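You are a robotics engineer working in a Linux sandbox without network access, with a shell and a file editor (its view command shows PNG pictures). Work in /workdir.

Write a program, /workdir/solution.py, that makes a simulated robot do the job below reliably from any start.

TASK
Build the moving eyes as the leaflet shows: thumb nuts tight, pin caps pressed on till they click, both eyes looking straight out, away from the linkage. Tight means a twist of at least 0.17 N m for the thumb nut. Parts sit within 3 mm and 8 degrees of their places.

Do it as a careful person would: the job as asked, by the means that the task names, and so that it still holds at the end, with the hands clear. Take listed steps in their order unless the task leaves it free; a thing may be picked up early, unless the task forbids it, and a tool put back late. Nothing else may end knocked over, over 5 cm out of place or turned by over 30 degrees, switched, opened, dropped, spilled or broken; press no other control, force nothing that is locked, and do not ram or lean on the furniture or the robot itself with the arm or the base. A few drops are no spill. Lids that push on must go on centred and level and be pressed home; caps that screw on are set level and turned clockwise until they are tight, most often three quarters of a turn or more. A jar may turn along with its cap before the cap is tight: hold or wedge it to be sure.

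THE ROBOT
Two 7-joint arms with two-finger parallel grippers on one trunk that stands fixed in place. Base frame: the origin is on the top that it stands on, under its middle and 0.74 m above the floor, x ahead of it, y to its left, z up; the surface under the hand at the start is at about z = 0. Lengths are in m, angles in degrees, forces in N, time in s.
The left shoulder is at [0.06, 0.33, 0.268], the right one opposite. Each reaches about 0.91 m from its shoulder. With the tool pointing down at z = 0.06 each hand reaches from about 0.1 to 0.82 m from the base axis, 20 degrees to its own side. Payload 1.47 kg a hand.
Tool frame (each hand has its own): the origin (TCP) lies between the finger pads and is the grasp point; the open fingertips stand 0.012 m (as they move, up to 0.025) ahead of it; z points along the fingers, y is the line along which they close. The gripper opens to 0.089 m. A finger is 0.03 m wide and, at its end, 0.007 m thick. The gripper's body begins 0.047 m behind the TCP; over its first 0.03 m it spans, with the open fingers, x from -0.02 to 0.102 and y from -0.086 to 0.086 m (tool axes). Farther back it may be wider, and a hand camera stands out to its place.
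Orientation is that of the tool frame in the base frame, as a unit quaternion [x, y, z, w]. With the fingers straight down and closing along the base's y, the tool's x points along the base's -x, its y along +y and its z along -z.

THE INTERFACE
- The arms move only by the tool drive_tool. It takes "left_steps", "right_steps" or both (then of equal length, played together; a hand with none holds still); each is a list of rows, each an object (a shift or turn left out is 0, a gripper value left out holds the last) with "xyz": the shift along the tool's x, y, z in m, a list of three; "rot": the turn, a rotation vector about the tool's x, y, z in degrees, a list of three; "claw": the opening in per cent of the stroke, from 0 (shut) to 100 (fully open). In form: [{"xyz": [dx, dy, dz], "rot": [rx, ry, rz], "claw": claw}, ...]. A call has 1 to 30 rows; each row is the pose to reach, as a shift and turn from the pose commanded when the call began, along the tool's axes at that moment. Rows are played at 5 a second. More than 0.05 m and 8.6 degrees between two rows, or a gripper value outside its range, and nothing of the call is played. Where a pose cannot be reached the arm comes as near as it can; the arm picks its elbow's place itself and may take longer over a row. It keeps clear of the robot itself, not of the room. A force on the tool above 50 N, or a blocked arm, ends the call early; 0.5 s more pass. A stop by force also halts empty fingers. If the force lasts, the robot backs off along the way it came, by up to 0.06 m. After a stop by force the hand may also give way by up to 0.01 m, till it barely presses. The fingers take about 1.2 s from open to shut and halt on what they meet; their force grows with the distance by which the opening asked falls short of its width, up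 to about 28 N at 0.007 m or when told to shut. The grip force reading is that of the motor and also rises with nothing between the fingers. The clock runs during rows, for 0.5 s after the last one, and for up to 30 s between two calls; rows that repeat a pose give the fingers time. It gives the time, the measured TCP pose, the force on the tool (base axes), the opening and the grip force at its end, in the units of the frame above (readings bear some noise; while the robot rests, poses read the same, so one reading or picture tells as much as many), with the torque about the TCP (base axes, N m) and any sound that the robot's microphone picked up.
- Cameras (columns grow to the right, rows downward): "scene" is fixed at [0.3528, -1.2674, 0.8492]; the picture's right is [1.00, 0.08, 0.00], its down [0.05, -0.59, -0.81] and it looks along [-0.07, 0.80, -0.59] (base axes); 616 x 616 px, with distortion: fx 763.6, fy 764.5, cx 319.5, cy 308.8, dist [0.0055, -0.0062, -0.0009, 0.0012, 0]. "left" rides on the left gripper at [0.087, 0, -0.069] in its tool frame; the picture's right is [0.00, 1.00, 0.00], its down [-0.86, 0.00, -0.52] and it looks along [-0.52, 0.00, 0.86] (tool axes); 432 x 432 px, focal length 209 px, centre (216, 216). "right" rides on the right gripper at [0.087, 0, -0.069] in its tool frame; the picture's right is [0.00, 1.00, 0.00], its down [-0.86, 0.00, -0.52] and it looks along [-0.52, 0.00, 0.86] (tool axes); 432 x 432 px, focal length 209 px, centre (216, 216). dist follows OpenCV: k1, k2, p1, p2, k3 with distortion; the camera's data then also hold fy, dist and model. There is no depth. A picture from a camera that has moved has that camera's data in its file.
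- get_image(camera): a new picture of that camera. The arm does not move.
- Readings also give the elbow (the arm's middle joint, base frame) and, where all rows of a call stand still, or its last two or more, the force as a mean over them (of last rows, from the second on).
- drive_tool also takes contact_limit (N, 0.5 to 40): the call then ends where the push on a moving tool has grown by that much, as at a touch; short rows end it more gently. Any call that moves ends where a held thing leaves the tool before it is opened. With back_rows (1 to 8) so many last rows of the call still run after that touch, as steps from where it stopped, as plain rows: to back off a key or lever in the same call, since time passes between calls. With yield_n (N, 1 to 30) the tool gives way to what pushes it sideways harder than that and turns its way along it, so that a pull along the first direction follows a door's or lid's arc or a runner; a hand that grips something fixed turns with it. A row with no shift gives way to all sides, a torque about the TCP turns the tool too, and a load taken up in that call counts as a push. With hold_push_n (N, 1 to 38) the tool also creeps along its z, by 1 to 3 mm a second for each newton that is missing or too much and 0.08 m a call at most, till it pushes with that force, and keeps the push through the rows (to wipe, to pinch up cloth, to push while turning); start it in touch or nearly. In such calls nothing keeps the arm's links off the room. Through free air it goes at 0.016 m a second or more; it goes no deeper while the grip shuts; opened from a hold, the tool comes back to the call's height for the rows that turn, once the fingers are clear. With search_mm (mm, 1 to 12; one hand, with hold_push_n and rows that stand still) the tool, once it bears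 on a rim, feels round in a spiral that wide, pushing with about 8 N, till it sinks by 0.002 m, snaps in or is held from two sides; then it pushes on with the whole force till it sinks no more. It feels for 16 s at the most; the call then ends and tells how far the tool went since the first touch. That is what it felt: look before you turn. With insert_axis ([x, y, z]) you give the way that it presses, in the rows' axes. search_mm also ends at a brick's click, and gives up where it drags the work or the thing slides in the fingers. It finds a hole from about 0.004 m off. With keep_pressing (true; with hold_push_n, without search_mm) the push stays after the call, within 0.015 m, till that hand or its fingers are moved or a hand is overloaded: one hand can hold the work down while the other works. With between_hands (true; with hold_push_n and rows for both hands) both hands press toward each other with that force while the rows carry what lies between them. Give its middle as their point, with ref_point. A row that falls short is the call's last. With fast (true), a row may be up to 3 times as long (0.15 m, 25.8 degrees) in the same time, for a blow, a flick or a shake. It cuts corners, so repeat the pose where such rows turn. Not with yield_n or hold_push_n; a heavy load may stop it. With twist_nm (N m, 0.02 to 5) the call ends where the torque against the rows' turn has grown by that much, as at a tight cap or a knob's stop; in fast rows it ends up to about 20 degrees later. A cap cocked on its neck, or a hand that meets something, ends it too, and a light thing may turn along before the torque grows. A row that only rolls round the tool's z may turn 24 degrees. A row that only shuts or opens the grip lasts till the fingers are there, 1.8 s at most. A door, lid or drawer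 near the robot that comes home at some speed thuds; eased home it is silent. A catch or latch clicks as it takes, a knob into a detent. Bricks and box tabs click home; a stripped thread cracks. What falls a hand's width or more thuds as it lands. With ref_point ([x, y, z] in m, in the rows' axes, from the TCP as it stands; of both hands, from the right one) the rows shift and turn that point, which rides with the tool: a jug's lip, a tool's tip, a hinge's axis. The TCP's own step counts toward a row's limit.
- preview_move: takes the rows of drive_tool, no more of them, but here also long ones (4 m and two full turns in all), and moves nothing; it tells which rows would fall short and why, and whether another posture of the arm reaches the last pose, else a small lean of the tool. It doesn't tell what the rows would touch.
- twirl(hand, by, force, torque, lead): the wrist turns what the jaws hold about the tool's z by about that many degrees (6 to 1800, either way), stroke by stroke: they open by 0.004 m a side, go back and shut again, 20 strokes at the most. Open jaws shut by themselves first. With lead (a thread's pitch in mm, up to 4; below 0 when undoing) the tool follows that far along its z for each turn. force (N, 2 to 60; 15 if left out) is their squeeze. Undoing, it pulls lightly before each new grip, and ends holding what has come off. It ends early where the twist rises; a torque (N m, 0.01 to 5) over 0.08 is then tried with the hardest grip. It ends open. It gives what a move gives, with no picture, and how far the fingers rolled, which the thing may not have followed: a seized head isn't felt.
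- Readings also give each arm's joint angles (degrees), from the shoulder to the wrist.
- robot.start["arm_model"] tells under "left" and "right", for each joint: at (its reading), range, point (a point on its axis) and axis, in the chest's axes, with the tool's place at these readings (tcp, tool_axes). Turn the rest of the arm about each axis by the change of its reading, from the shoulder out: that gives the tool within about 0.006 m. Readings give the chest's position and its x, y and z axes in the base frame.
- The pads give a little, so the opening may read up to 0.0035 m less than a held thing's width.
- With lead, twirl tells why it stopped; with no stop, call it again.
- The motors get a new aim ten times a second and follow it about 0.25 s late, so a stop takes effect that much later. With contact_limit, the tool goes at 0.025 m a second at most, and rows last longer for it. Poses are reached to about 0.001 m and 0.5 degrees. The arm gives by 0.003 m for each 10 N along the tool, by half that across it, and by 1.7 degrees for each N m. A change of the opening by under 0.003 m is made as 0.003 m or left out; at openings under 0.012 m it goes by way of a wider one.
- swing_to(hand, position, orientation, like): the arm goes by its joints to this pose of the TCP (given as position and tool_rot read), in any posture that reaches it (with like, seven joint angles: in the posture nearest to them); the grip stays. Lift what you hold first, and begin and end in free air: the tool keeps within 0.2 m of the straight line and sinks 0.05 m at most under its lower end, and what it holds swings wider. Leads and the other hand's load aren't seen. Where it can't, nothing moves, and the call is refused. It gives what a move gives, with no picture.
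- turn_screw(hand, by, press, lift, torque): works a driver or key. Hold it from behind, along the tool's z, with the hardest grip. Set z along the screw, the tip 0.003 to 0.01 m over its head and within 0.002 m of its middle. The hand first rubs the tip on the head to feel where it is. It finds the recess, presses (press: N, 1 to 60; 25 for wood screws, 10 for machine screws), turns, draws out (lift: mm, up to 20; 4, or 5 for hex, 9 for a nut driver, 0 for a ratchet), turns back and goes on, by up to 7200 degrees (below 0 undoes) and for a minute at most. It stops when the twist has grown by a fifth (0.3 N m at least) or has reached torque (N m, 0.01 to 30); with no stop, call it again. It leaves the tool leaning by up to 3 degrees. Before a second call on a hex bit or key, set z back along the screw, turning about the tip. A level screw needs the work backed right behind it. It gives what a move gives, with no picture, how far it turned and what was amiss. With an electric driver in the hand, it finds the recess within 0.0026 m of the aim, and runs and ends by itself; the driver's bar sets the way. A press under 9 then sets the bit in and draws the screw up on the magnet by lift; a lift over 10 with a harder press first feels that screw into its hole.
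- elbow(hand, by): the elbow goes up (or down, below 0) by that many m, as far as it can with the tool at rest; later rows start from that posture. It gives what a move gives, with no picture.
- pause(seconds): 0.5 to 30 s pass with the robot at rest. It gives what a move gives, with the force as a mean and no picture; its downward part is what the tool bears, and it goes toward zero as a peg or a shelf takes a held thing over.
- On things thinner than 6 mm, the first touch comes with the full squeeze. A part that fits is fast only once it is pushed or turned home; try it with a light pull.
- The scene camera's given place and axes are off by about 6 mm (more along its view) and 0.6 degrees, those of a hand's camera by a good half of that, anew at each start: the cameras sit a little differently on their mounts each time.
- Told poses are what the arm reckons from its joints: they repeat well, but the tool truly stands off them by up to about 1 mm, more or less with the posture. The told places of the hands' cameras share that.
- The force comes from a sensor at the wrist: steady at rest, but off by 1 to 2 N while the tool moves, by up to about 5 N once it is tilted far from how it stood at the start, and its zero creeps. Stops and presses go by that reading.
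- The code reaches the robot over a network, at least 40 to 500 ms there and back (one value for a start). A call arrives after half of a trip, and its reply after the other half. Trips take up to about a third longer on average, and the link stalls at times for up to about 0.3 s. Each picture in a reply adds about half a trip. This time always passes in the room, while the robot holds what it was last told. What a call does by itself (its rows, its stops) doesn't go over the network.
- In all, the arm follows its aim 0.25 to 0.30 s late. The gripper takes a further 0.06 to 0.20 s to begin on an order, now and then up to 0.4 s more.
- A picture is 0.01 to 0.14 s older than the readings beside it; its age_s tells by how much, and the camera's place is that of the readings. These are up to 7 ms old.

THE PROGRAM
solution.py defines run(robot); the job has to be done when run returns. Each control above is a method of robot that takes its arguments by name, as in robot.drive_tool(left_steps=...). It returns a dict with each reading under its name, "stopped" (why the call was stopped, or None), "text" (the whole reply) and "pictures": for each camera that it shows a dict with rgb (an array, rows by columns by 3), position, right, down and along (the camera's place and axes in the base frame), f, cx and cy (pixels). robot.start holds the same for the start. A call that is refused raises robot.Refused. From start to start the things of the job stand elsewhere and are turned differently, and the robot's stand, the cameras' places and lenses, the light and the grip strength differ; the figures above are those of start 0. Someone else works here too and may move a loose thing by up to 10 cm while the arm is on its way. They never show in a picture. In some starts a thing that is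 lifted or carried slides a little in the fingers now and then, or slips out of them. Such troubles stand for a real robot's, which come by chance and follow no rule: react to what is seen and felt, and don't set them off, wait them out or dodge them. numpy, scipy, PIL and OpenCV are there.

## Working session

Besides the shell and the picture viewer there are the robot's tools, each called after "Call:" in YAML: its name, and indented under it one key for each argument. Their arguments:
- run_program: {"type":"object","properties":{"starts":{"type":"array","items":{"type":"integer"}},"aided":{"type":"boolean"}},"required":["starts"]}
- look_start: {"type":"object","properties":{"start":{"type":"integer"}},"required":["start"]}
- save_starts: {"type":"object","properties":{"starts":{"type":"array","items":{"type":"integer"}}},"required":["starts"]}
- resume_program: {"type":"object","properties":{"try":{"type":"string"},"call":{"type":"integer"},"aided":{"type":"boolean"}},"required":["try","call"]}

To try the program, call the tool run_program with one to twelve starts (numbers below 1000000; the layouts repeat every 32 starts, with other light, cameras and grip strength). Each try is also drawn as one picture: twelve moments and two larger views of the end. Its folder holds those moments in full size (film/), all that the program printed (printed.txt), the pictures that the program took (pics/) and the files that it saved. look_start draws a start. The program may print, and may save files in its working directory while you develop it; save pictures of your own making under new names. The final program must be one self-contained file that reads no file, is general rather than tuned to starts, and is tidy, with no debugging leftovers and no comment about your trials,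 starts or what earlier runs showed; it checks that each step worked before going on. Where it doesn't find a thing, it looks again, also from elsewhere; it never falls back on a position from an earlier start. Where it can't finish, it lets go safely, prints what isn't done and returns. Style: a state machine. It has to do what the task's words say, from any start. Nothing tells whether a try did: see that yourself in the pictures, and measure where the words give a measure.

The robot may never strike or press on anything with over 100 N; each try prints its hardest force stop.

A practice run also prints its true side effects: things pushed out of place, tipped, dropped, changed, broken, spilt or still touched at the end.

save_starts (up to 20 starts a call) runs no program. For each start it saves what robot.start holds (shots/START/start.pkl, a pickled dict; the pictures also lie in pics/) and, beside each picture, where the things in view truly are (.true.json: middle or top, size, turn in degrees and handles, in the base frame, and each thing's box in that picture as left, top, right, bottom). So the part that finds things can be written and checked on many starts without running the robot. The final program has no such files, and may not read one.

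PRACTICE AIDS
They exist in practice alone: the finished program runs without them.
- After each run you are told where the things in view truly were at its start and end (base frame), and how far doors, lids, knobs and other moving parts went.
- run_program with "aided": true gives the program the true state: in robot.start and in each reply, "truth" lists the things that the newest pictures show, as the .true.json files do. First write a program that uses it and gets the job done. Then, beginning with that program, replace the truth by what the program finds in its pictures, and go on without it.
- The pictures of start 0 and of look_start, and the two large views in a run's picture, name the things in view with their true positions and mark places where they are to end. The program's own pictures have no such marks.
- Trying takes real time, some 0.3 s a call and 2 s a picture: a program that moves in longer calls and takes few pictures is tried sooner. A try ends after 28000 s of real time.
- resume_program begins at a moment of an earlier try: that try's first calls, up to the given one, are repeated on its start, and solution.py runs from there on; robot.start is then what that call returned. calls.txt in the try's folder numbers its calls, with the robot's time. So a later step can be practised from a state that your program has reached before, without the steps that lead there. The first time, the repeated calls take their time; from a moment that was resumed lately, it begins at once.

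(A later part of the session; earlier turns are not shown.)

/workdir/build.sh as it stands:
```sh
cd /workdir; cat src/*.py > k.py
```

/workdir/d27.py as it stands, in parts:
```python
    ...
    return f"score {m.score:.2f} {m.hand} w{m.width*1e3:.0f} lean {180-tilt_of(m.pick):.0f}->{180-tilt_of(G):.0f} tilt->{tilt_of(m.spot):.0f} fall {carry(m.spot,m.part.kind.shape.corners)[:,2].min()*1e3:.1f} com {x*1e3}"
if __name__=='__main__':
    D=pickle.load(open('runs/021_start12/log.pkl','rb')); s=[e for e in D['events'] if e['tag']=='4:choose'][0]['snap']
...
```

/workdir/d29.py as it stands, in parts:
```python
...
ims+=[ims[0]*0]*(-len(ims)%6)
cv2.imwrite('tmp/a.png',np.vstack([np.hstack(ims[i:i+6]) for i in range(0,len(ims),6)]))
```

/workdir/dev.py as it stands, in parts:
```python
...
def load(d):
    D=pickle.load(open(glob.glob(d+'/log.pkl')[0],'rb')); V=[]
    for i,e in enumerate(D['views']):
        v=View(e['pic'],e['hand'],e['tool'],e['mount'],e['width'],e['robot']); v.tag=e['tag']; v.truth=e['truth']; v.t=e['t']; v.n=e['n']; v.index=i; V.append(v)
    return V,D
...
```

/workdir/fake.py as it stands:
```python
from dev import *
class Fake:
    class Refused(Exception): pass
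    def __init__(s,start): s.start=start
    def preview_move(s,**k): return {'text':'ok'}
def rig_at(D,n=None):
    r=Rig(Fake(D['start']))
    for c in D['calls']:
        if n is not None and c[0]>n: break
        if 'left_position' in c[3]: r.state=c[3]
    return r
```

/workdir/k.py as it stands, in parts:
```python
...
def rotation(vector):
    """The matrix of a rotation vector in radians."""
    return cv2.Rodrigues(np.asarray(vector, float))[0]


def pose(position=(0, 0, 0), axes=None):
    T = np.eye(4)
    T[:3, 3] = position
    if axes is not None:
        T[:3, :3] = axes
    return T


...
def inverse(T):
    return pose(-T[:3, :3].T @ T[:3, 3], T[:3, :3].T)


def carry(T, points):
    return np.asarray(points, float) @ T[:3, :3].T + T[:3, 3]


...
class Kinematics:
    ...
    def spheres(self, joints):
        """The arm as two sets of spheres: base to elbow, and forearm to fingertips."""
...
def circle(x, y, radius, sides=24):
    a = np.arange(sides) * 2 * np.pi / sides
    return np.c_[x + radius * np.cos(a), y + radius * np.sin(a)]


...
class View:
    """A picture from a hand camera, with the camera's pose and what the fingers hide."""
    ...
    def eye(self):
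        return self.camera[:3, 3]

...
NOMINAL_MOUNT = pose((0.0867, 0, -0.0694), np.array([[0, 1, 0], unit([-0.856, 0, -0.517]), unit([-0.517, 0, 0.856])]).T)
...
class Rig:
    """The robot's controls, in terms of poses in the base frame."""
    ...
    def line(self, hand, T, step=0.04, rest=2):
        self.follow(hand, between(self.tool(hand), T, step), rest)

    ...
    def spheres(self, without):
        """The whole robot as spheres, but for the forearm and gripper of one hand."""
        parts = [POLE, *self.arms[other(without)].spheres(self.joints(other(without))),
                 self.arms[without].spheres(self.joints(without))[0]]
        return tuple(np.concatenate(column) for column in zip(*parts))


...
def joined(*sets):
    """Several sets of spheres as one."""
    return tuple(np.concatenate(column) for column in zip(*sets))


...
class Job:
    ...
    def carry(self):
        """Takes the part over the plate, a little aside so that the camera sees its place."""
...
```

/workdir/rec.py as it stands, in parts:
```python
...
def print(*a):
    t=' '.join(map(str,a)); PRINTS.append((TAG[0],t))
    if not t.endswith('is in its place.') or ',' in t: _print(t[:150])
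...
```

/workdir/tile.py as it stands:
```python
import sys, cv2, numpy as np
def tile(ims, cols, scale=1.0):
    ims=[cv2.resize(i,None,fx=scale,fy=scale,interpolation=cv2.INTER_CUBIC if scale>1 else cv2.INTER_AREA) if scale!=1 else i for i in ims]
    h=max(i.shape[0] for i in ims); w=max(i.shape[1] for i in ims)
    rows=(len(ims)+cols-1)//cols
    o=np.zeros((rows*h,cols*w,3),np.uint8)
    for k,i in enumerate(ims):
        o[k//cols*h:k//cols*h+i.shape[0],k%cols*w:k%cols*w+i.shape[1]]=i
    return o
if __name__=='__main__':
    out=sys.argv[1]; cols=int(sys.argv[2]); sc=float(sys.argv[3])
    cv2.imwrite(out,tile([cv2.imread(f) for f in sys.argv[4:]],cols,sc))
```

```bash
cd /workdir; sh build.sh; cat > d32.py <<'E'
from fake import *
import sys
L=pickle.load(open('runs/026_start20/links.pkl','rb')); rig=Rig(Fake(L['start']))
def proj(p,P):
    R=np.array([p['right'],p['down'],p['along']]); c=(P-np.array(p['position']))@R.T
    return np.c_[p['cx']+p['f']*c[:,0]/c[:,2],p['cy']+p['f']*c[:,1]/c[:,2]],c[:,2]
if __name__=='__main__':
  ims=[]
  idx=[int(a) for a in sys.argv[1].split(',')]
  print([(i,e['cam'],np.round(e['q']['right']).astype(int).tolist()) for i,e in enumerate(L['out']) if i in idx])
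  for i in idx:
    e=L['out'][i]; p=e['pic']; s=float(sys.argv[3]) if len(sys.argv)>3 else 1.4
    im=cv2.resize(p['rgb'][...,::-1].copy(),(int(432*s),int(432*s)),interpolation=cv2.INTER_CUBIC); k=432*s/p['rgb'].shape[0]
    C,R=joined(*rig.arms['right'].spheres(e['q']['right'])); px,z=proj(p,C)
    for c,r,zz in zip(px,R,z):
        if zz>r: cv2.circle(im,tuple((c*k).astype(int)),int(k*p['f']*r/zz),(0,255,0),1,cv2.LINE_AA)
    cv2.putText(im,str(i),(5,20),0,0.7,(0,0,255),2); ims.append(im)
  c=int(sys.argv[2]); ims+= [ims[0]*0]*(-len(ims)%c)
  cv2.imwrite('tmp/a.png',np.vstack([np.hstack(ims[i:i+c]) for i in range(0,len(ims),c)]))
E
python3 - <<'E'
import pickle,numpy as np
L=pickle.load(open('/workdir/runs/026_start20/links.pkl','rb'))
for i,e in enumerate(L['out']): print(i,e['cam'],np.round(e['q']['right']).astype(int).tolist(),np.round(e['pic']['position'],2))
E
python3 d32.py 2,6,10,14,18,22 3 1.3
```

```text
0 left [-163, -20, -5, 95, -4, 40, -168] [0.36 0.02 0.48]
1 scene [-163, -20, -5, 95, -4, 40, -168] [-0.07 -0.05  1.03]
2 left [-144, -20, -4, 95, -2, 90, -101] [0.36 0.02 0.48]
3 scene [-144, -20, -4, 95, -2, 90, -101] [-0.07 -0.05  1.03]
4 left [-129, -20, -1, 95, 0, 90, -36] [0.36 0.02 0.48]
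5 scene [-129, -20, -1, 95, 0, 90, -36] [-0.07 -0.05  1.03]
6 left [-110, -20, 0, 95, 0, 40, 31] [0.36 0.02 0.48]
7 scene [-110, -20, 0, 95, 0, 40, 31] [-0.07 -0.05  1.03]
8 left [-88, -20, -1, 95, -1, 90, 99] [0.36 0.02 0.48]
9 scene [-88, -20, -1, 95, -1, 90, 99] [-0.07 -0.05  1.03]
10 left [-70, -20, 0, 95, 0, 90, 165] [0.36 0.02 0.48]
11 scene [-70, -20, 0, 95, 0, 90, 165] [-0.07 -0.05  1.03]
12 left [-46, -20, -3, 95, -3, 40, -106] [0.36 0.02 0.48]
13 scene [-46, -20, -3, 95, -3, 40, -106] [-0.07 -0.05  1.03]
14 left [-29, -20, -1, 95, 0, 90, -41] [0.36 0.02 0.48]
15 scene [-29, -20, -1, 95, 0, 90, -41] [-0.07 -0.05  1.03]
16 left [-10, -20, 0, 95, 0, 90, 26] [0.36 0.02 0.48]
17 scene [-10, -20, 0, 95, 0, 90, 26] [-0.07 -0.05  1.03]
18 left [130, 0, 75, 95, 1, 40, 93] [0.36 0.02 0.48]
19 scene [130, 0, 75, 95, 1, 40, 93] [-0.07 -0.05  1.03]
20 left [138, -1, 87, 95, 1, 90, 159] [0.36 0.02 0.48]
21 scene [138, -1, 87, 95, 1, 90, 159] [-0.07 -0.05  1.03]
22 left [148, 0, 94, 95, 0, 90, -113] [0.36 0.02 0.48]
23 scene [148, 0, 94, 95, 0, 90, -113] [-0.07 -0.05  1.03]
24 left [-10, -20, 0, 130, 40, 40, 31] [ 0.33 -0.02  0.2 ]
25 left [-31, -20, 1, 130, 0, 60, 98] [ 0.33 -0.02  0.2 ]
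26 left [-48, -20, -2, 130, 39, 60, 166] [ 0.33 -0.02  0.2 ]
27 left [-66, -20, -3, 130, -2, 40, -106] [ 0.33 -0.02  0.2 ]
28 left [-86, -20, -3, 130, 39, 59, -40] [ 0.33 -0.02  0.2 ]
29 left [-109, -20, -1, 130, 0, 60, 26] [ 0.33 -0.02  0.2 ]
30 left [-126, -20, -3, 130, 38, 40, 94] [ 0.33 -0.02  0.2 ]
31 left [-148, -20, -2, 130, -1, 60, 160] [ 0.33 -0.02  0.2 ]
32 left [-163, -20, -6, 130, 38, 59, -111] [ 0.33 -0.02  0.2 ]
33 left [-164, -21, -32, 60, -7, 40, -167] [ 0.34 -0.02  0.75]
34 left [-126, -21, -31, 60, -2, 120, -34] [ 0.34 -0.02  0.75]
35 left [-89, -20, -30, 60, -1, 120, 98] [ 0.34 -0.02  0.75]
36 left [-48, -21, -30, 60, -2, 40, -107] [ 0.34 -0.02  0.75]
37 left [-12, -20, -29, 60, 0, 120, 25] [ 0.34 -0.02  0.75]
38 left [148, 0, 47, 60, 0, 120, 160] [ 0.34 -0.02  0.75]
[(2, 'left', [-144, -20, -4, 95, -2, 90, -101]), (6, 'left', [-110, -20, 0, 95, 0, 40, 31]), (10, 'left', [-70, -20, 0, 95, 0, 90, 165]), (14, 'left', [-29, -20, -1, 95, 0, 90, -41]), (18, 'left', [130, 0, 75, 95, 1, 40, 93]), (22, 'left', [148, 0, 94, 95, 0, 90, -113])]
```

View /workdir/tmp/a.png

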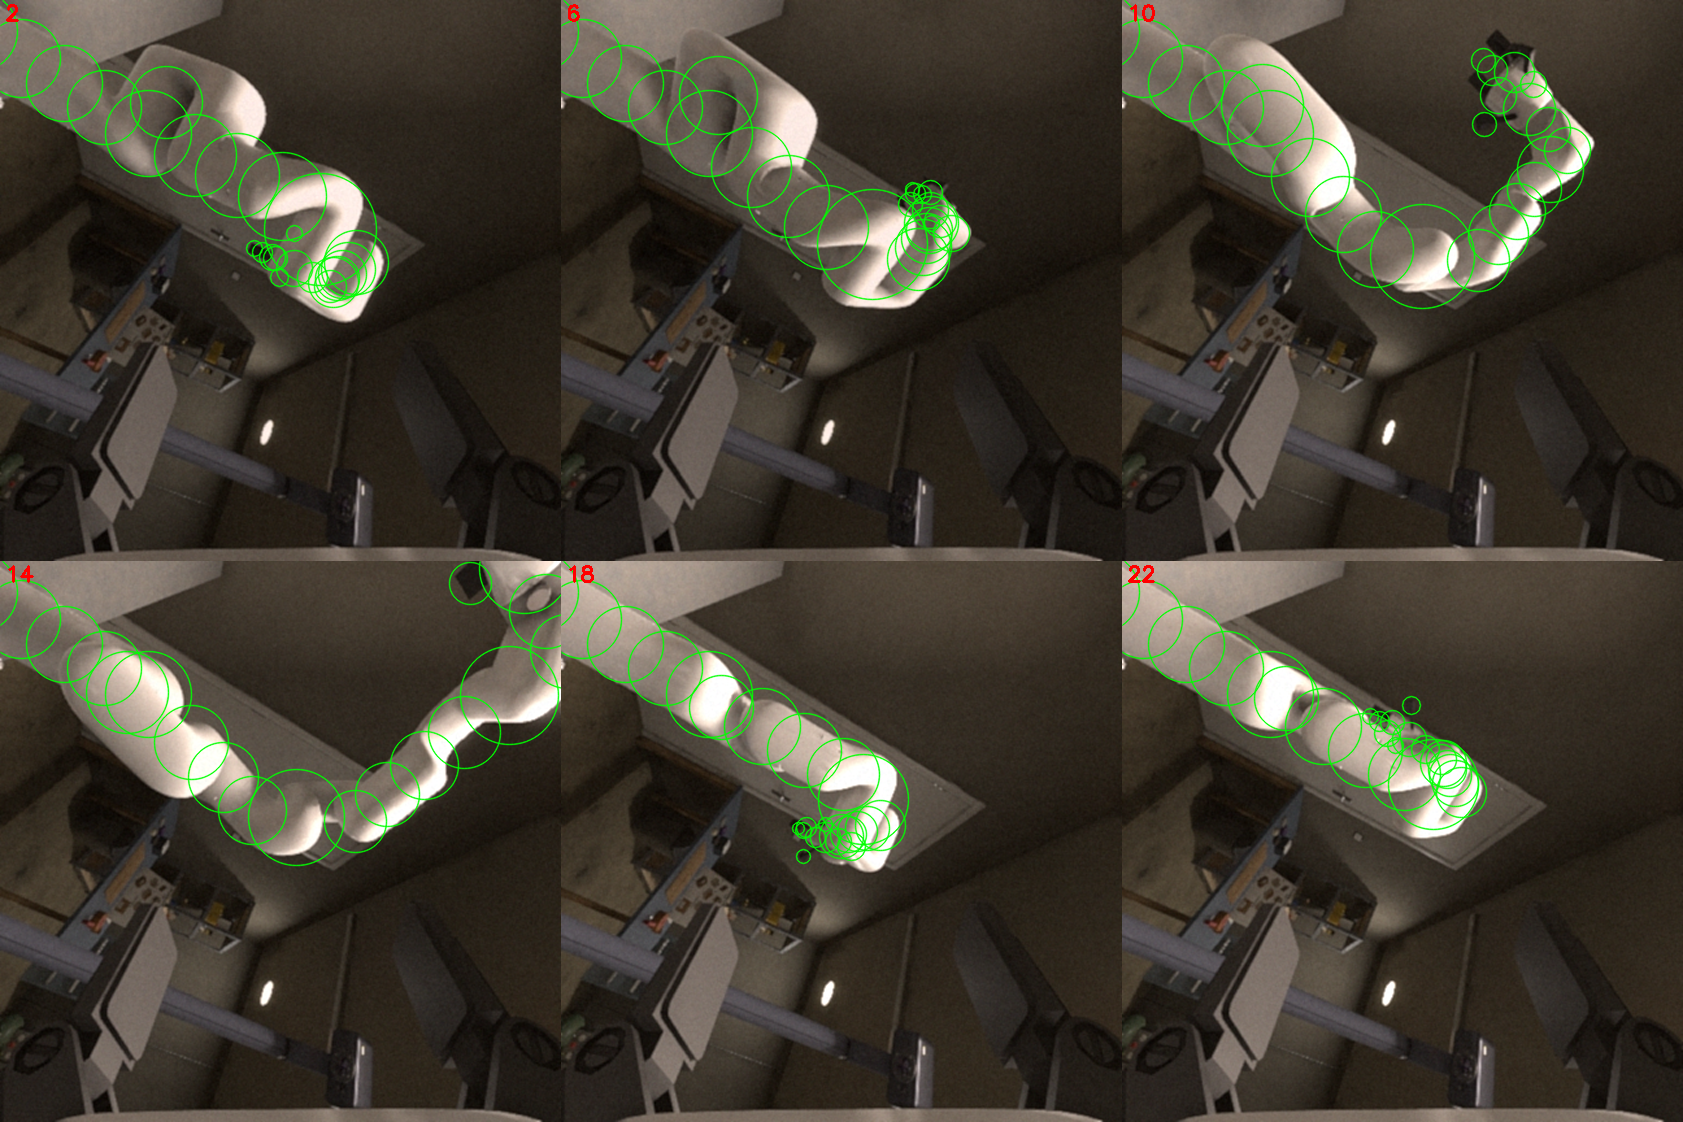

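```bash
cd /workdir; cat > d33.py <<'E'
from d32 import *
arm=rig.arms['right']
E=[e for e in L['out'] if e['cam']=='left']
def frames(arm,q):
    T=np.eye(4); out=[T]
    for point,axis,angle in zip(arm.points,arm.axes,np.radians(q-arm.reading)):
        R=rotation(axis*angle); T=T@pose(point-R@point,R); out.append(T)
    return out
Z=frames(arm,np.zeros(7))
groups={}
for e in E: groups.setdefault(tuple(np.round(e['pic']['position'],2)),[]).append(e)
ms=[]
for g in groups.values():
    G=np.array([cv2.GaussianBlur(e['pic']['rgb'].astype(np.float32).mean(2),(0,0),0.7) for e in g])
    for e,gg in zip(g,G):
        e['grey']=gg
    ms.append(np.hstack([np.min(G,0),G[1],G[-2]]))
cv2.imwrite('tmp/a.png',np.vstack(ms))
E
python3 d33.py
```

```text
[ WARN:0@0.371] global loadsave.cpp:1063 imwrite_ Unsupported depth image for selected encoder is fallbacked to CV_8U.
```

View /workdir/tmp/a.png

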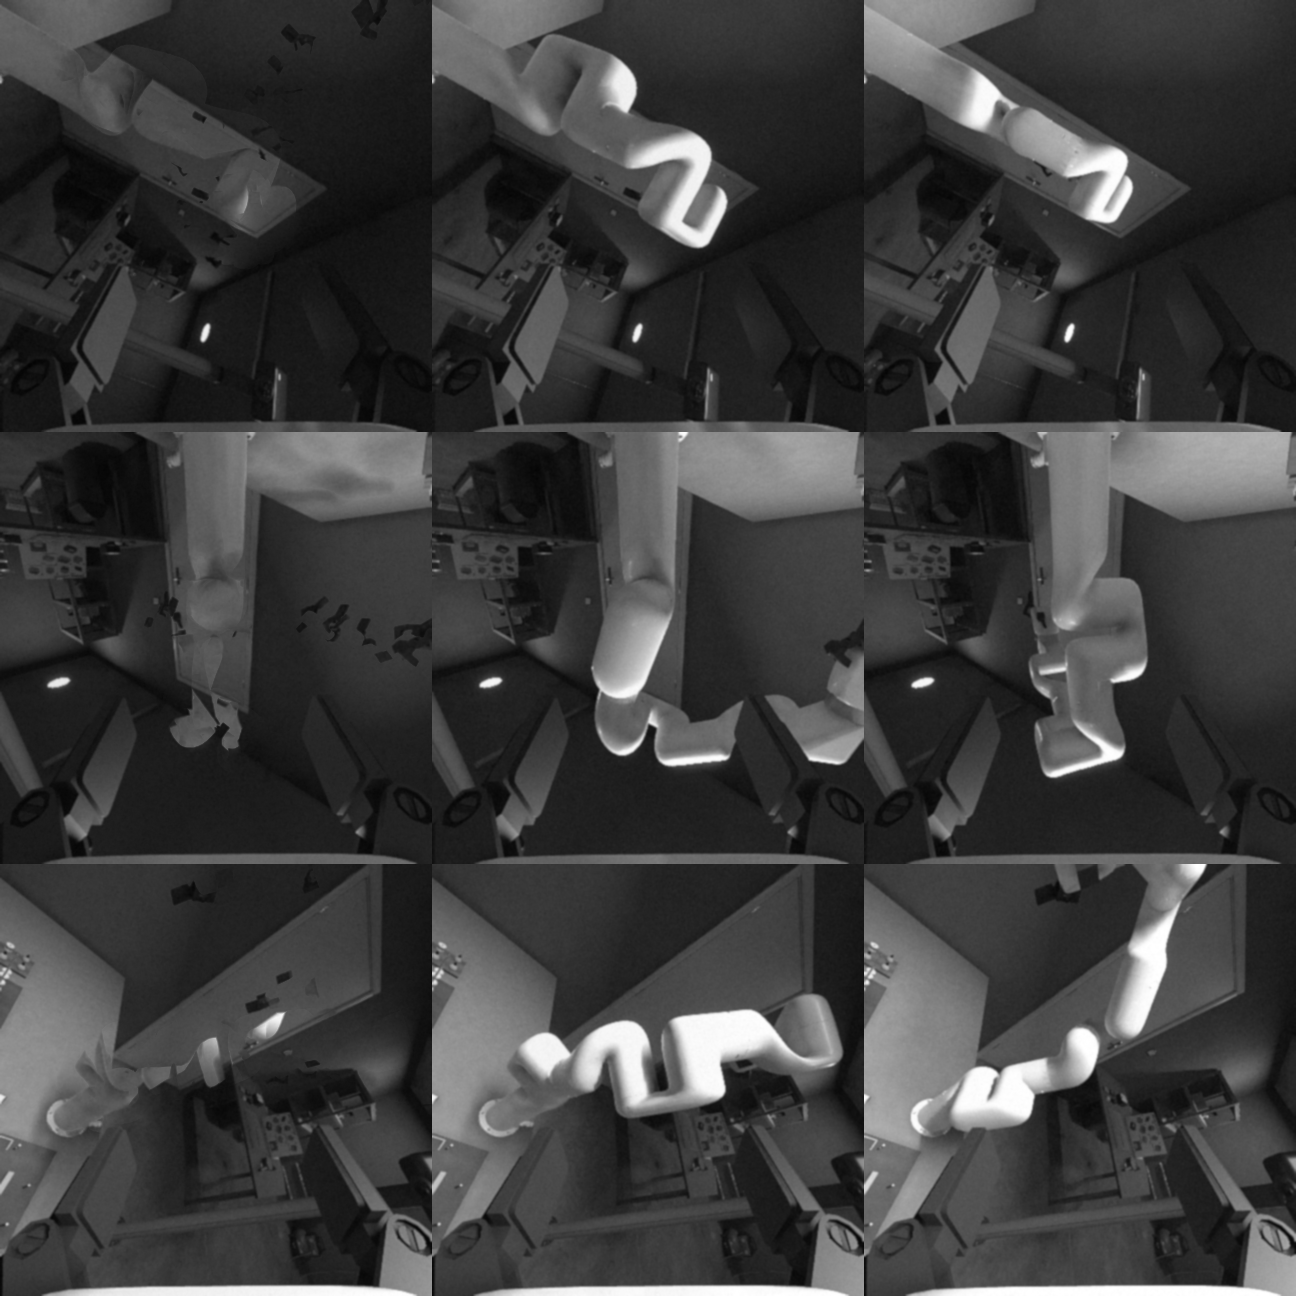

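```bash
cd /workdir; cat >> d33.py <<'E'
for g in groups.values():
    G=np.array([e['grey'] for e in g]); bg=np.median(np.sort(G,0)[:max(3,len(g)//2)],0)
    for e in g:
        m=(abs(e['grey']-bg)<7)&(bg<78)
        v=View(e['pic'],'left',e['tools']['left'],NOMINAL_MOUNT,0.089,(np.zeros((1,3))+5,np.array([0.01])))
        e['bg']=cv2.erode((m&~v.blocked).astype(np.uint8),np.ones((2,2),np.uint8))>0
st=0.004
zr={1:(0.14,0.34),2:(0.2,0.48),3:(0.42,0.64),4:(0.49,0.8),5:(0.72,0.98),6:(0.83,1.02)}
vox={}; rows=[]
for k,(z0,z1) in zr.items():
    g=np.stack(np.meshgrid(np.arange(-0.16,0.14,st)+0.06,np.arange(-0.15,0.15,st)-0.33,np.arange(z0,z1,st),indexing='ij'),-1); P=g.reshape(-1,3); cnt=np.zeros(len(P),int)
    for e in E:
        W=carry(frames(arm,e['q']['right'])[k]@inverse(Z[k]),P); px,z=proj(e['pic'],W); px=np.round(px).astype(int)
        ok=(z>0.05)&(px>=0).all(1)&(px<432).all(1); cnt[ok]+=e['bg'][px[ok,1],px[ok,0]]
    vox[k]=(g-[0.06,-0.33,0],(cnt<1).reshape(g.shape[:3]))
pickle.dump(vox,open('tmp/vox.pkl','wb'))
import matplotlib; matplotlib.use('Agg'); import matplotlib.pyplot as plt
f,A=plt.subplots(3,6,figsize=(20,10))
for j,(k,(g,m)) in enumerate(vox.items()):
    for i,(ax,(a,b)) in enumerate(((1,(0,2)),(0,(1,2)),(2,(0,1)))):
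        A[i,j].imshow(m.sum(ax).T,origin='lower',extent=[g[...,a].min(),g[...,a].max(),g[...,b].min(),g[...,b].max()],cmap='gray_r',vmax=15); A[i,j].grid(); A[i,j].set_title(f'{k} '+'xyz'[a]+'xyz'[b])
plt.tight_layout(); plt.savefig('tmp/a.png',dpi=85)
E
python3 d33.py 2>&1 | tail -5
```

```text
Traceback (most recent call last):
  File "/workdir/d33.py", line 35, in <module>
    import matplotlib; matplotlib.use('Agg'); import matplotlib.pyplot as plt
    ^^^^^^^^^^^^^^^^^
ModuleNotFoundError: No module named 'matplotlib'
```

```bash
cd /workdir; sed -i '/import matplotlib/,$d' d33.py; cat > d34.py <<'E'
from dev import *
import sys
vox=pickle.load(open('tmp/vox.pkl','rb'))
S={}
exec(open('tmp/sph.py').read())
cols=[]; K=1300
for k in map(int,sys.argv[1].split(',')):
    g,m=vox[k]; col=[]
    for ax,(a,b) in ((1,(0,2)),(0,(1,2)),(2,(0,1))):
        im=(255-(m.sum(ax).T*12).clip(0,200)).astype(np.uint8); a0,b0=g[...,a].min()-0.002,g[...,b].min()-0.002
        im=cv2.resize(im,None,fx=0.004*K,fy=0.004*K,interpolation=cv2.INTER_NEAREST)[::-1]; im=cv2.cvtColor(im,cv2.COLOR_GRAY2BGR); H=im.shape[0]
        f=lambda u,v:(int((u-a0)*K),int(H-(v-b0)*K))
        for t in np.arange(-0.2,1.2,0.05):
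            cv2.line(im,f(t,-1),f(t,2),(200,150,100),1); cv2.line(im,f(-1,t),f(2,t),(200,150,100),1)
            cv2.putText(im,f'{t*1000:.0f}',(f(t,0)[0]+1,H-3),0,0.35,(0,0,255)); cv2.putText(im,f'{t*1000:.0f}',(1,f(0,t)[1]-2),0,0.35,(0,0,255))
        for s in S.get(k,[]): cv2.circle(im,f(s[a]/1e3,s[b]/1e3),int(s[3]/1e3*K),(0,170,0),1,cv2.LINE_AA)
        cv2.putText(im,f'{k} '+'xyz'[a]+'xyz'[b],(40,16),0,0.6,(255,0,0),2)
        col.append(cv2.copyMakeBorder(im,0,410-H,0,400-im.shape[1],0))
    cols.append(np.vstack(col))
cv2.imwrite('tmp/a.png',np.hstack(cols))
E
echo "" > tmp/sph.py; python3 d34.py 2,3,4,5
```

```text
(no output)
```

View /workdir/tmp/a.png

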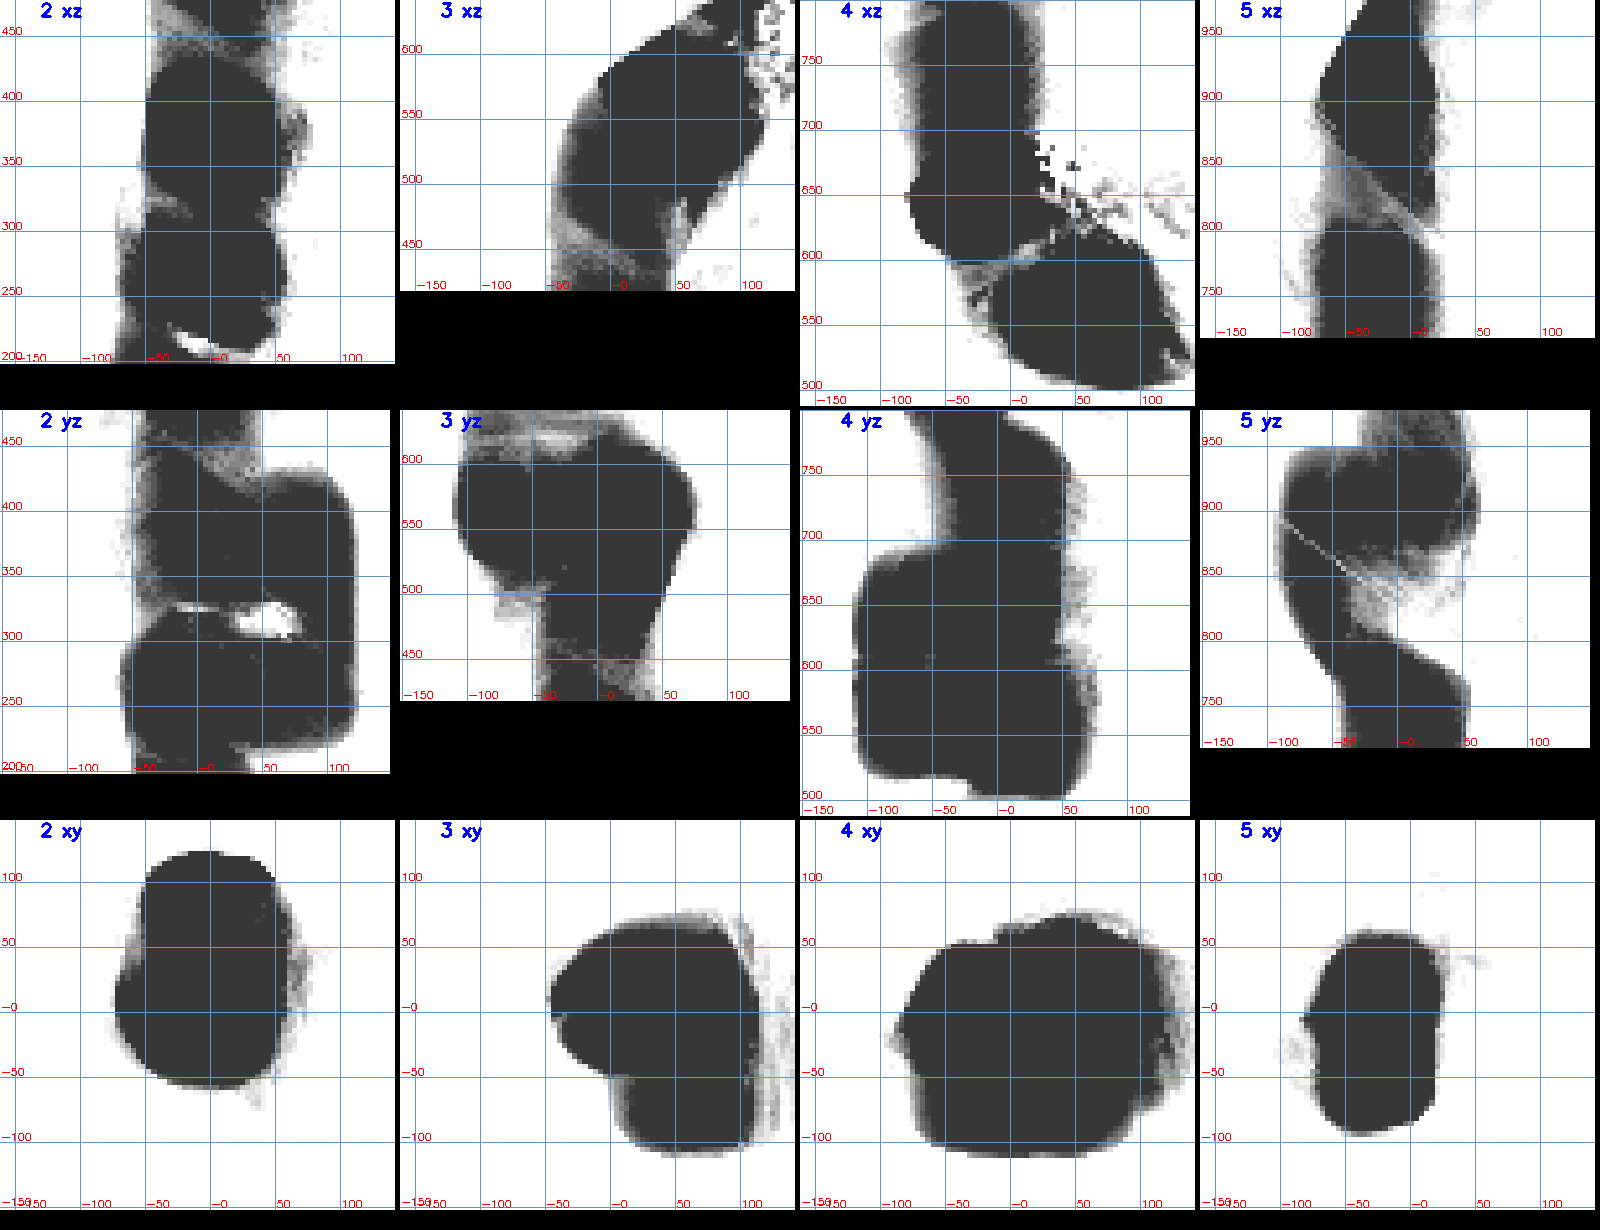

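```bash
cd /workdir; cat > tmp/sph.py <<'E'
S={1:[(0,0,140,52),(0,0,200,52),(0,-5,268,57)],
2:[(0,70,268,58),(0,74,325,54),(0,70,380,58),(0,0,380,57)],
3:[(0,0,450,50),(14,3,510,53),(52,18,561,58)],
4:[(52,-60,561,56),(14,-64,603,52),(-25,-60,645,56),(-25,0,645,53),(-25,0,705,49)],
5:[(-25,0,762,51),(-25,-42,835,46),(-25,-44,903,54)],
6:[(-25,12,903,53),(-65,12,930,48),(-101,0,950,48)]}
E
python3 d34.py 1,2,5,6
```

```text
(no output)
```

View /workdir/tmp/a.png

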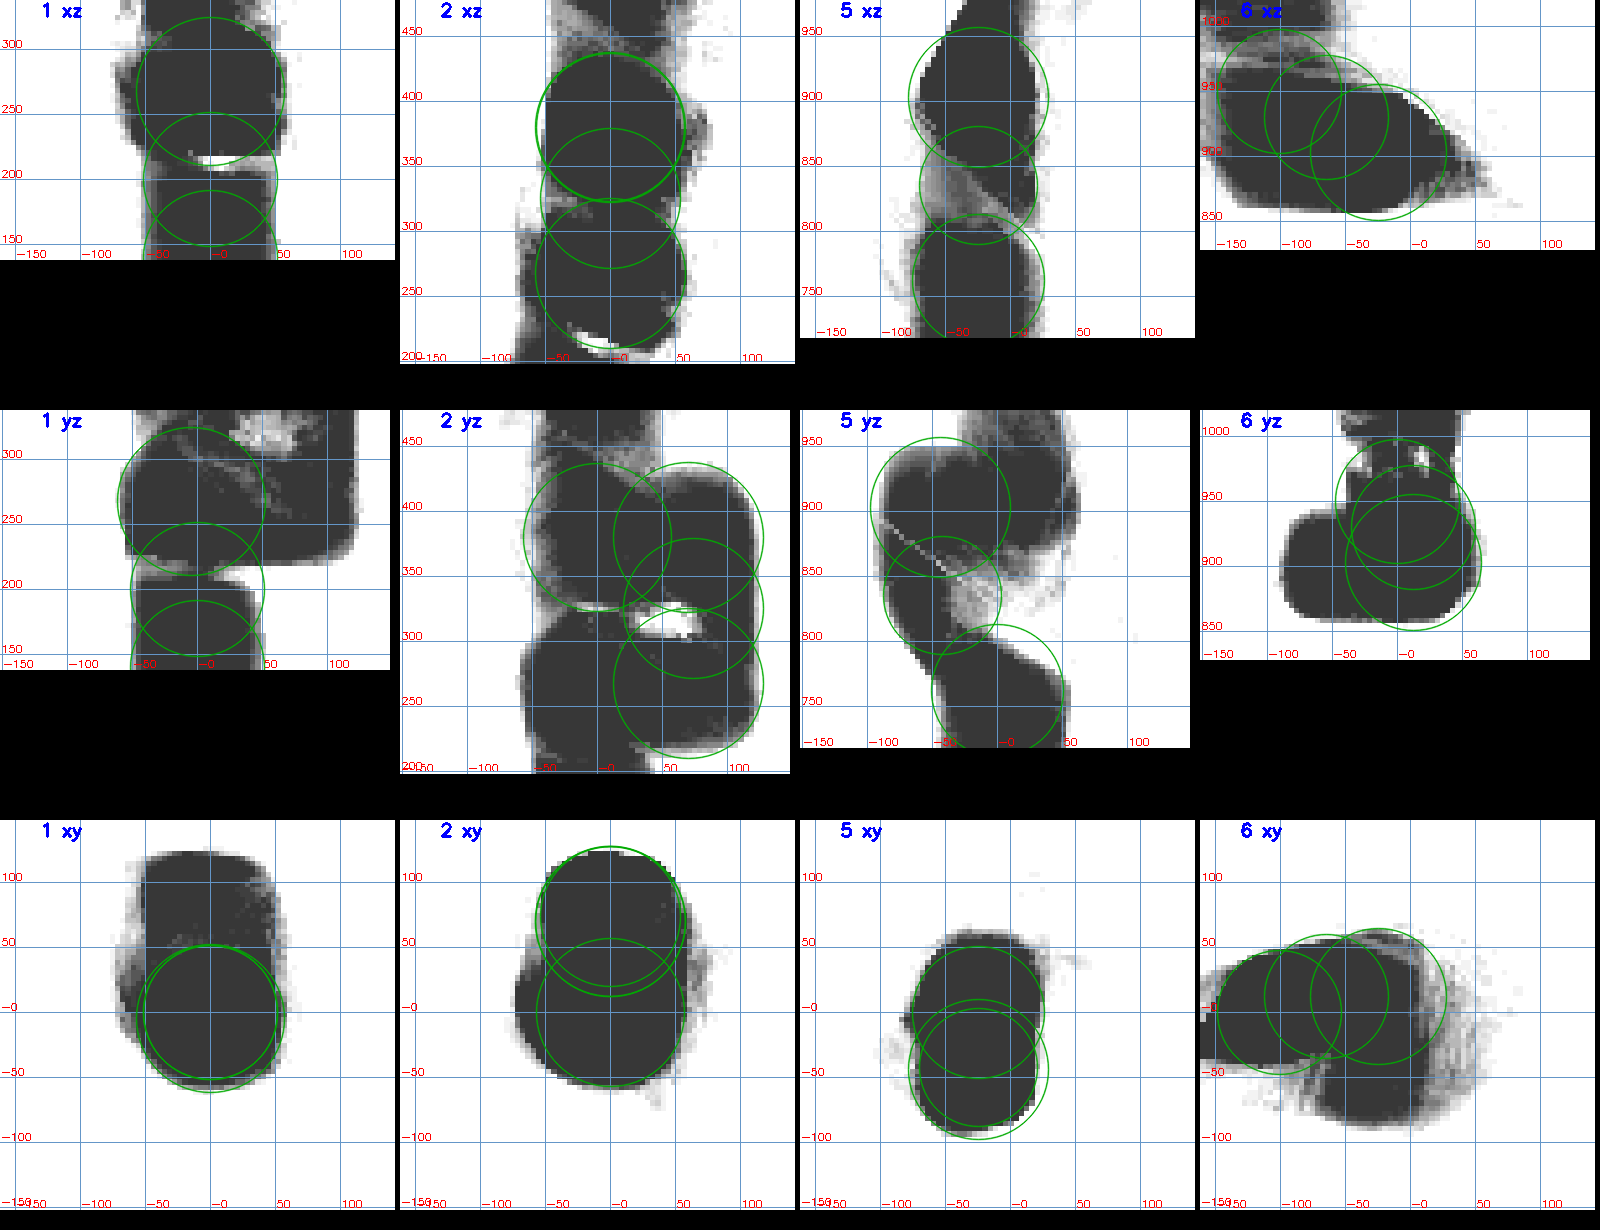

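```bash
cd /workdir; cp -r src tmp/src_024; grep -n "spheres\|\.chain(" src/*.py rec.py | grep -v "^src/b_arm" | cut -c1-170; cat d31.py; cat rec.py
```

```text
src/c_shapes.py:129:        self.spheres = []
src/c_shapes.py:132:            self.spheres.append((centre, np.linalg.norm(solid.corners - centre, axis=1).max()))
src/c_shapes.py:148:        for solid, (centre, radius) in zip(self.solids, self.spheres):
src/g_rig.py:106:        return View(picture, hand, tool, self.mounts[hand], self.width(hand), self.spheres(without=hand))
src/g_rig.py:111:    def spheres(self, without):
src/g_rig.py:112:        """The whole robot as spheres, but for the forearm and gripper of one hand."""
src/g_rig.py:113:        parts = [POLE, *self.arms[other(without)].spheres(self.joints(other(without))),
src/g_rig.py:114:                 self.arms[without].spheres(self.joints(without))[0]]
src/h_motion.py:10:    """Several sets of spheres as one."""
src/h_motion.py:48:        return joined(POLE, *self.rig.arms[hand].spheres(self.rig.joints(hand)))
src/h_motion.py:52:        centres, radii = self.rig.arms[hand].spheres(self.rig.joints(hand))[0]
src/h_motion.py:56:        """The least gap between an arm and the room, itself and a rival set of spheres."""
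src/h_motion.py:57:        inner, outer = self.rig.arms[hand].spheres(joints)
src/h_motion.py:89:            middle = arm.chain(halfway)[0]
src/h_motion.py:98:            poses += [arm.chain(a + (b - a) * k / count)[0] for k in range(1, count + 1)]
src/h_motion.py:157:        swept = joined(*[part for joints in course[::2] + course[-1:] for part in self.rig.arms[hand].spheres(joints)])
src/h_motion.py:159:        gap = gap_between(joined(*arm.spheres(self.rig.joints(idle))), swept)
src/h_motion.py:163:        for T, spheres in self.waiting_poses(idle):
src/h_motion.py:164:            room = gap_between(spheres, swept)
src/h_motion.py:186:                    yield T, joined(*arm.spheres(joints))
src/h_motion.py:194:        if np.linalg.norm(arm.chain(upright)[1][3] - arm.chain(self.rig.joints(hand))[1][3]) < allowed:
src/l_plan.py:227:    def in_sight(self, camera, spheres):
src/l_plan.py:228:        """Which cells lie well within the picture from a camera pose, near and not behind the spheres."""
src/l_plan.py:232:        distances, offsets = np.linalg.norm(rays, axis=1), spheres[0] - camera[:3, 3]
src/l_plan.py:234:        behind = ((offsets ** 2).sum(1) - along ** 2 < (spheres[1] + 0.01) ** 2) & (along > 0) & (along < distances[:, None])
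src/l_plan.py:244:                spheres = joined(self.mover.column(other(hand)), arm.spheres(arm.solve(T))[0])
src/l_plan.py:245:                yield hand, T, self.in_sight(T @ NOMINAL_MOUNT, spheres)
src/m_job.py:215:        looks = itertools.chain(views, (self.explore() for _ in range(LOOKS_PER_SEARCH)))
from fake import *
import sys
np.set_printoptions(precision=2,suppress=True,linewidth=200)
out=[]
for r in sorted(glob.glob('runs/024*')+glob.glob('runs/021*')):
    D=pickle.load(open(r+'/log.pkl','rb')); rig=Rig(Fake(D['start']))
    for c in D['calls']:
        if c[1]=='drive_tool':
            h='left' if 'left_steps' in c[2] else 'right'; rows=c[2][h+'_steps']; arm=rig.arms[h]; T=rig.tool(h); q0=rig.joints(h)
            if len(rows)>3 and 'xyz' in rows[0] and not c[3]['stopped'] and len(c[2])==1:
                P=[T@nudge(np.r_[x.get('xyz',[0,0,0]),np.radians(x.get('rot',[0,0,0]))]) for x in rows]; q=q0
                for U in P:
                    q=arm.track(q,U) if q is not None else None
                q1=np.array(c[3][h+'_joint angles'])
                if q is not None: out.append((np.linalg.norm(arm.chain(q)[1][3]-arm.chain(q1)[1][3]),r[5:],c[0],h,q0,q,q1,P,T))
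        if 'left_position' in c[3]: rig.state=c[3]
        if any('leant' in k for k in c[3]): print(r,c[0],c[4],[k for k in c[3] if 'leant' in k])
pickle.dump(out,open('tmp/d31.pkl','wb'))
e=np.array([o[0] for o in out]); print(len(e),np.percentile(e,[50,80,90,95,99,100])*1e3)
for o in sorted(out,key=lambda o:-o[0])[:14]: print(f'{o[0]:.3f}',*o[1:4],o[4].round(),o[5].round(),o[6].round(),o[8][:3,3],o[7][-1][:3,3])

# ---- development recorder
import pickle as _pickle, time as _time, traceback as _tb
LOG=[]; TAG=['']; EXTRA={}; EVENTS=[]; JOB=[None]
np.set_printoptions(precision=4,suppress=True,linewidth=200)
_view_of=Rig.view_of
def _rec_view(self,hand,picture):
    v=_view_of(self,hand,picture); j=JOB[0]
    LOG.append(dict(tag=TAG[0],hand=hand,pic=dict(picture),tool=v.tool,mount=v.mount,width=v.width,robot=v.robot,t=self.state['t'],truth=getattr(self.robot,'truth',None),n=getattr(self.robot,'n',0),before=_snap(j)))
    v.index=len(LOG)-1
    return v
Rig.view_of=_rec_view
def _snap(j):
    if j is None or j.bench is None: return None
    b=j.bench; m=j.move
    return dict(plate=b.plate,fitted={k:p.pose.copy() for k,p in b.fitted.items()},loose=[(p.kind.name,p.pose.copy(),p.merit,p.range) for p in b.loose],in_hand=j.in_hand,missing=j.missing and (j.missing.kind.name,j.missing.origin,list(j.missing.examined),j.missing.found and (j.missing.found.pose,j.missing.found.merit)),step=j.step and j.step.name,
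        move=m and dict(kind=m.part.kind.name,pose=m.part.pose.copy(),hand=m.hand,**{a:getattr(m,a,None) for a in ('hold','turn','lean','seat_turn')},pick=m.pick,spot=m.spot,score=m.score),
        room=[(s.corners[:,0].min(),s.corners[:,0].max()) for s,_ in b.room[:-2]],mounts=dict(j.rig.mounts),tools={h:j.rig.tool(h) for h in HANDS})
class Proxy:
    def __init__(s,r):
        s._r=r; s.start=r.start; s.Refused=r.Refused; s.truth=r.start.get('truth'); s.n=0; s.calls=[]
    def __getattr__(s,name):
        f=getattr(s._r,name)
        def g(**k):
            o=f(**k); s.n+=1
            if o.get('truth'): s.truth=o['truth']
            s.calls.append((s.n,name,k,{a:b for a,b in o.items() if a!='pictures'},TAG[0]))
            return o
        return g
def _wrap(name):
    f=getattr(Job,name)
    def g(self):
        TAG[0]=f"{STEPS.index(self.step) if self.step else 17}:{name}"; t0=_time.time(); c0=_time.process_time(); n0=self.rig.robot.n; out=None
        try:
            out=f(self); return out
        except Exception as e:
            out=repr(e); raise
        finally: EVENTS.append(dict(tag=TAG[0],out=str(out),n0=n0,n=self.rig.robot.n,real=_time.time()-t0,cpu=_time.process_time()-c0,t=self.rig.state['t'],views=len(LOG),snap=_snap(self)))
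    setattr(Job,name,g)
for _s in State:
    if _s.name!='END': _wrap(_s.name.lower())
_print=print; PRINTS=[]
def print(*a):
    t=' '.join(map(str,a)); PRINTS.append((TAG[0],t))
    if not t.endswith('is in its place.') or ',' in t: _print(t[:150])
def run(robot):
    p=Proxy(robot); t0=_time.time()
    try:
        JOB[0]=Job(p); JOB[0].run()
    finally:
        j=JOB[0]
        if j and j.bench: EXTRA.update(floor=j.bench.floor,tints=j.bench.tints,clear=np.packbits(j.bench.relief.clear),bare=j.bench.relief.bare,gaps=j.bench.gaps)
        _pickle.dump(dict(views=LOG,calls=p.calls,events=EVENTS,prints=PRINTS,start={k:v for k,v in robot.start.items() if k!='pictures'},extra=EXTRA),open('log.pkl','wb'))
        _print(f'real {_time.time()-t0:.0f}s robot {j.rig.state["t"]:.0f}s calls {p.n} pics {len(LOG)}')
```

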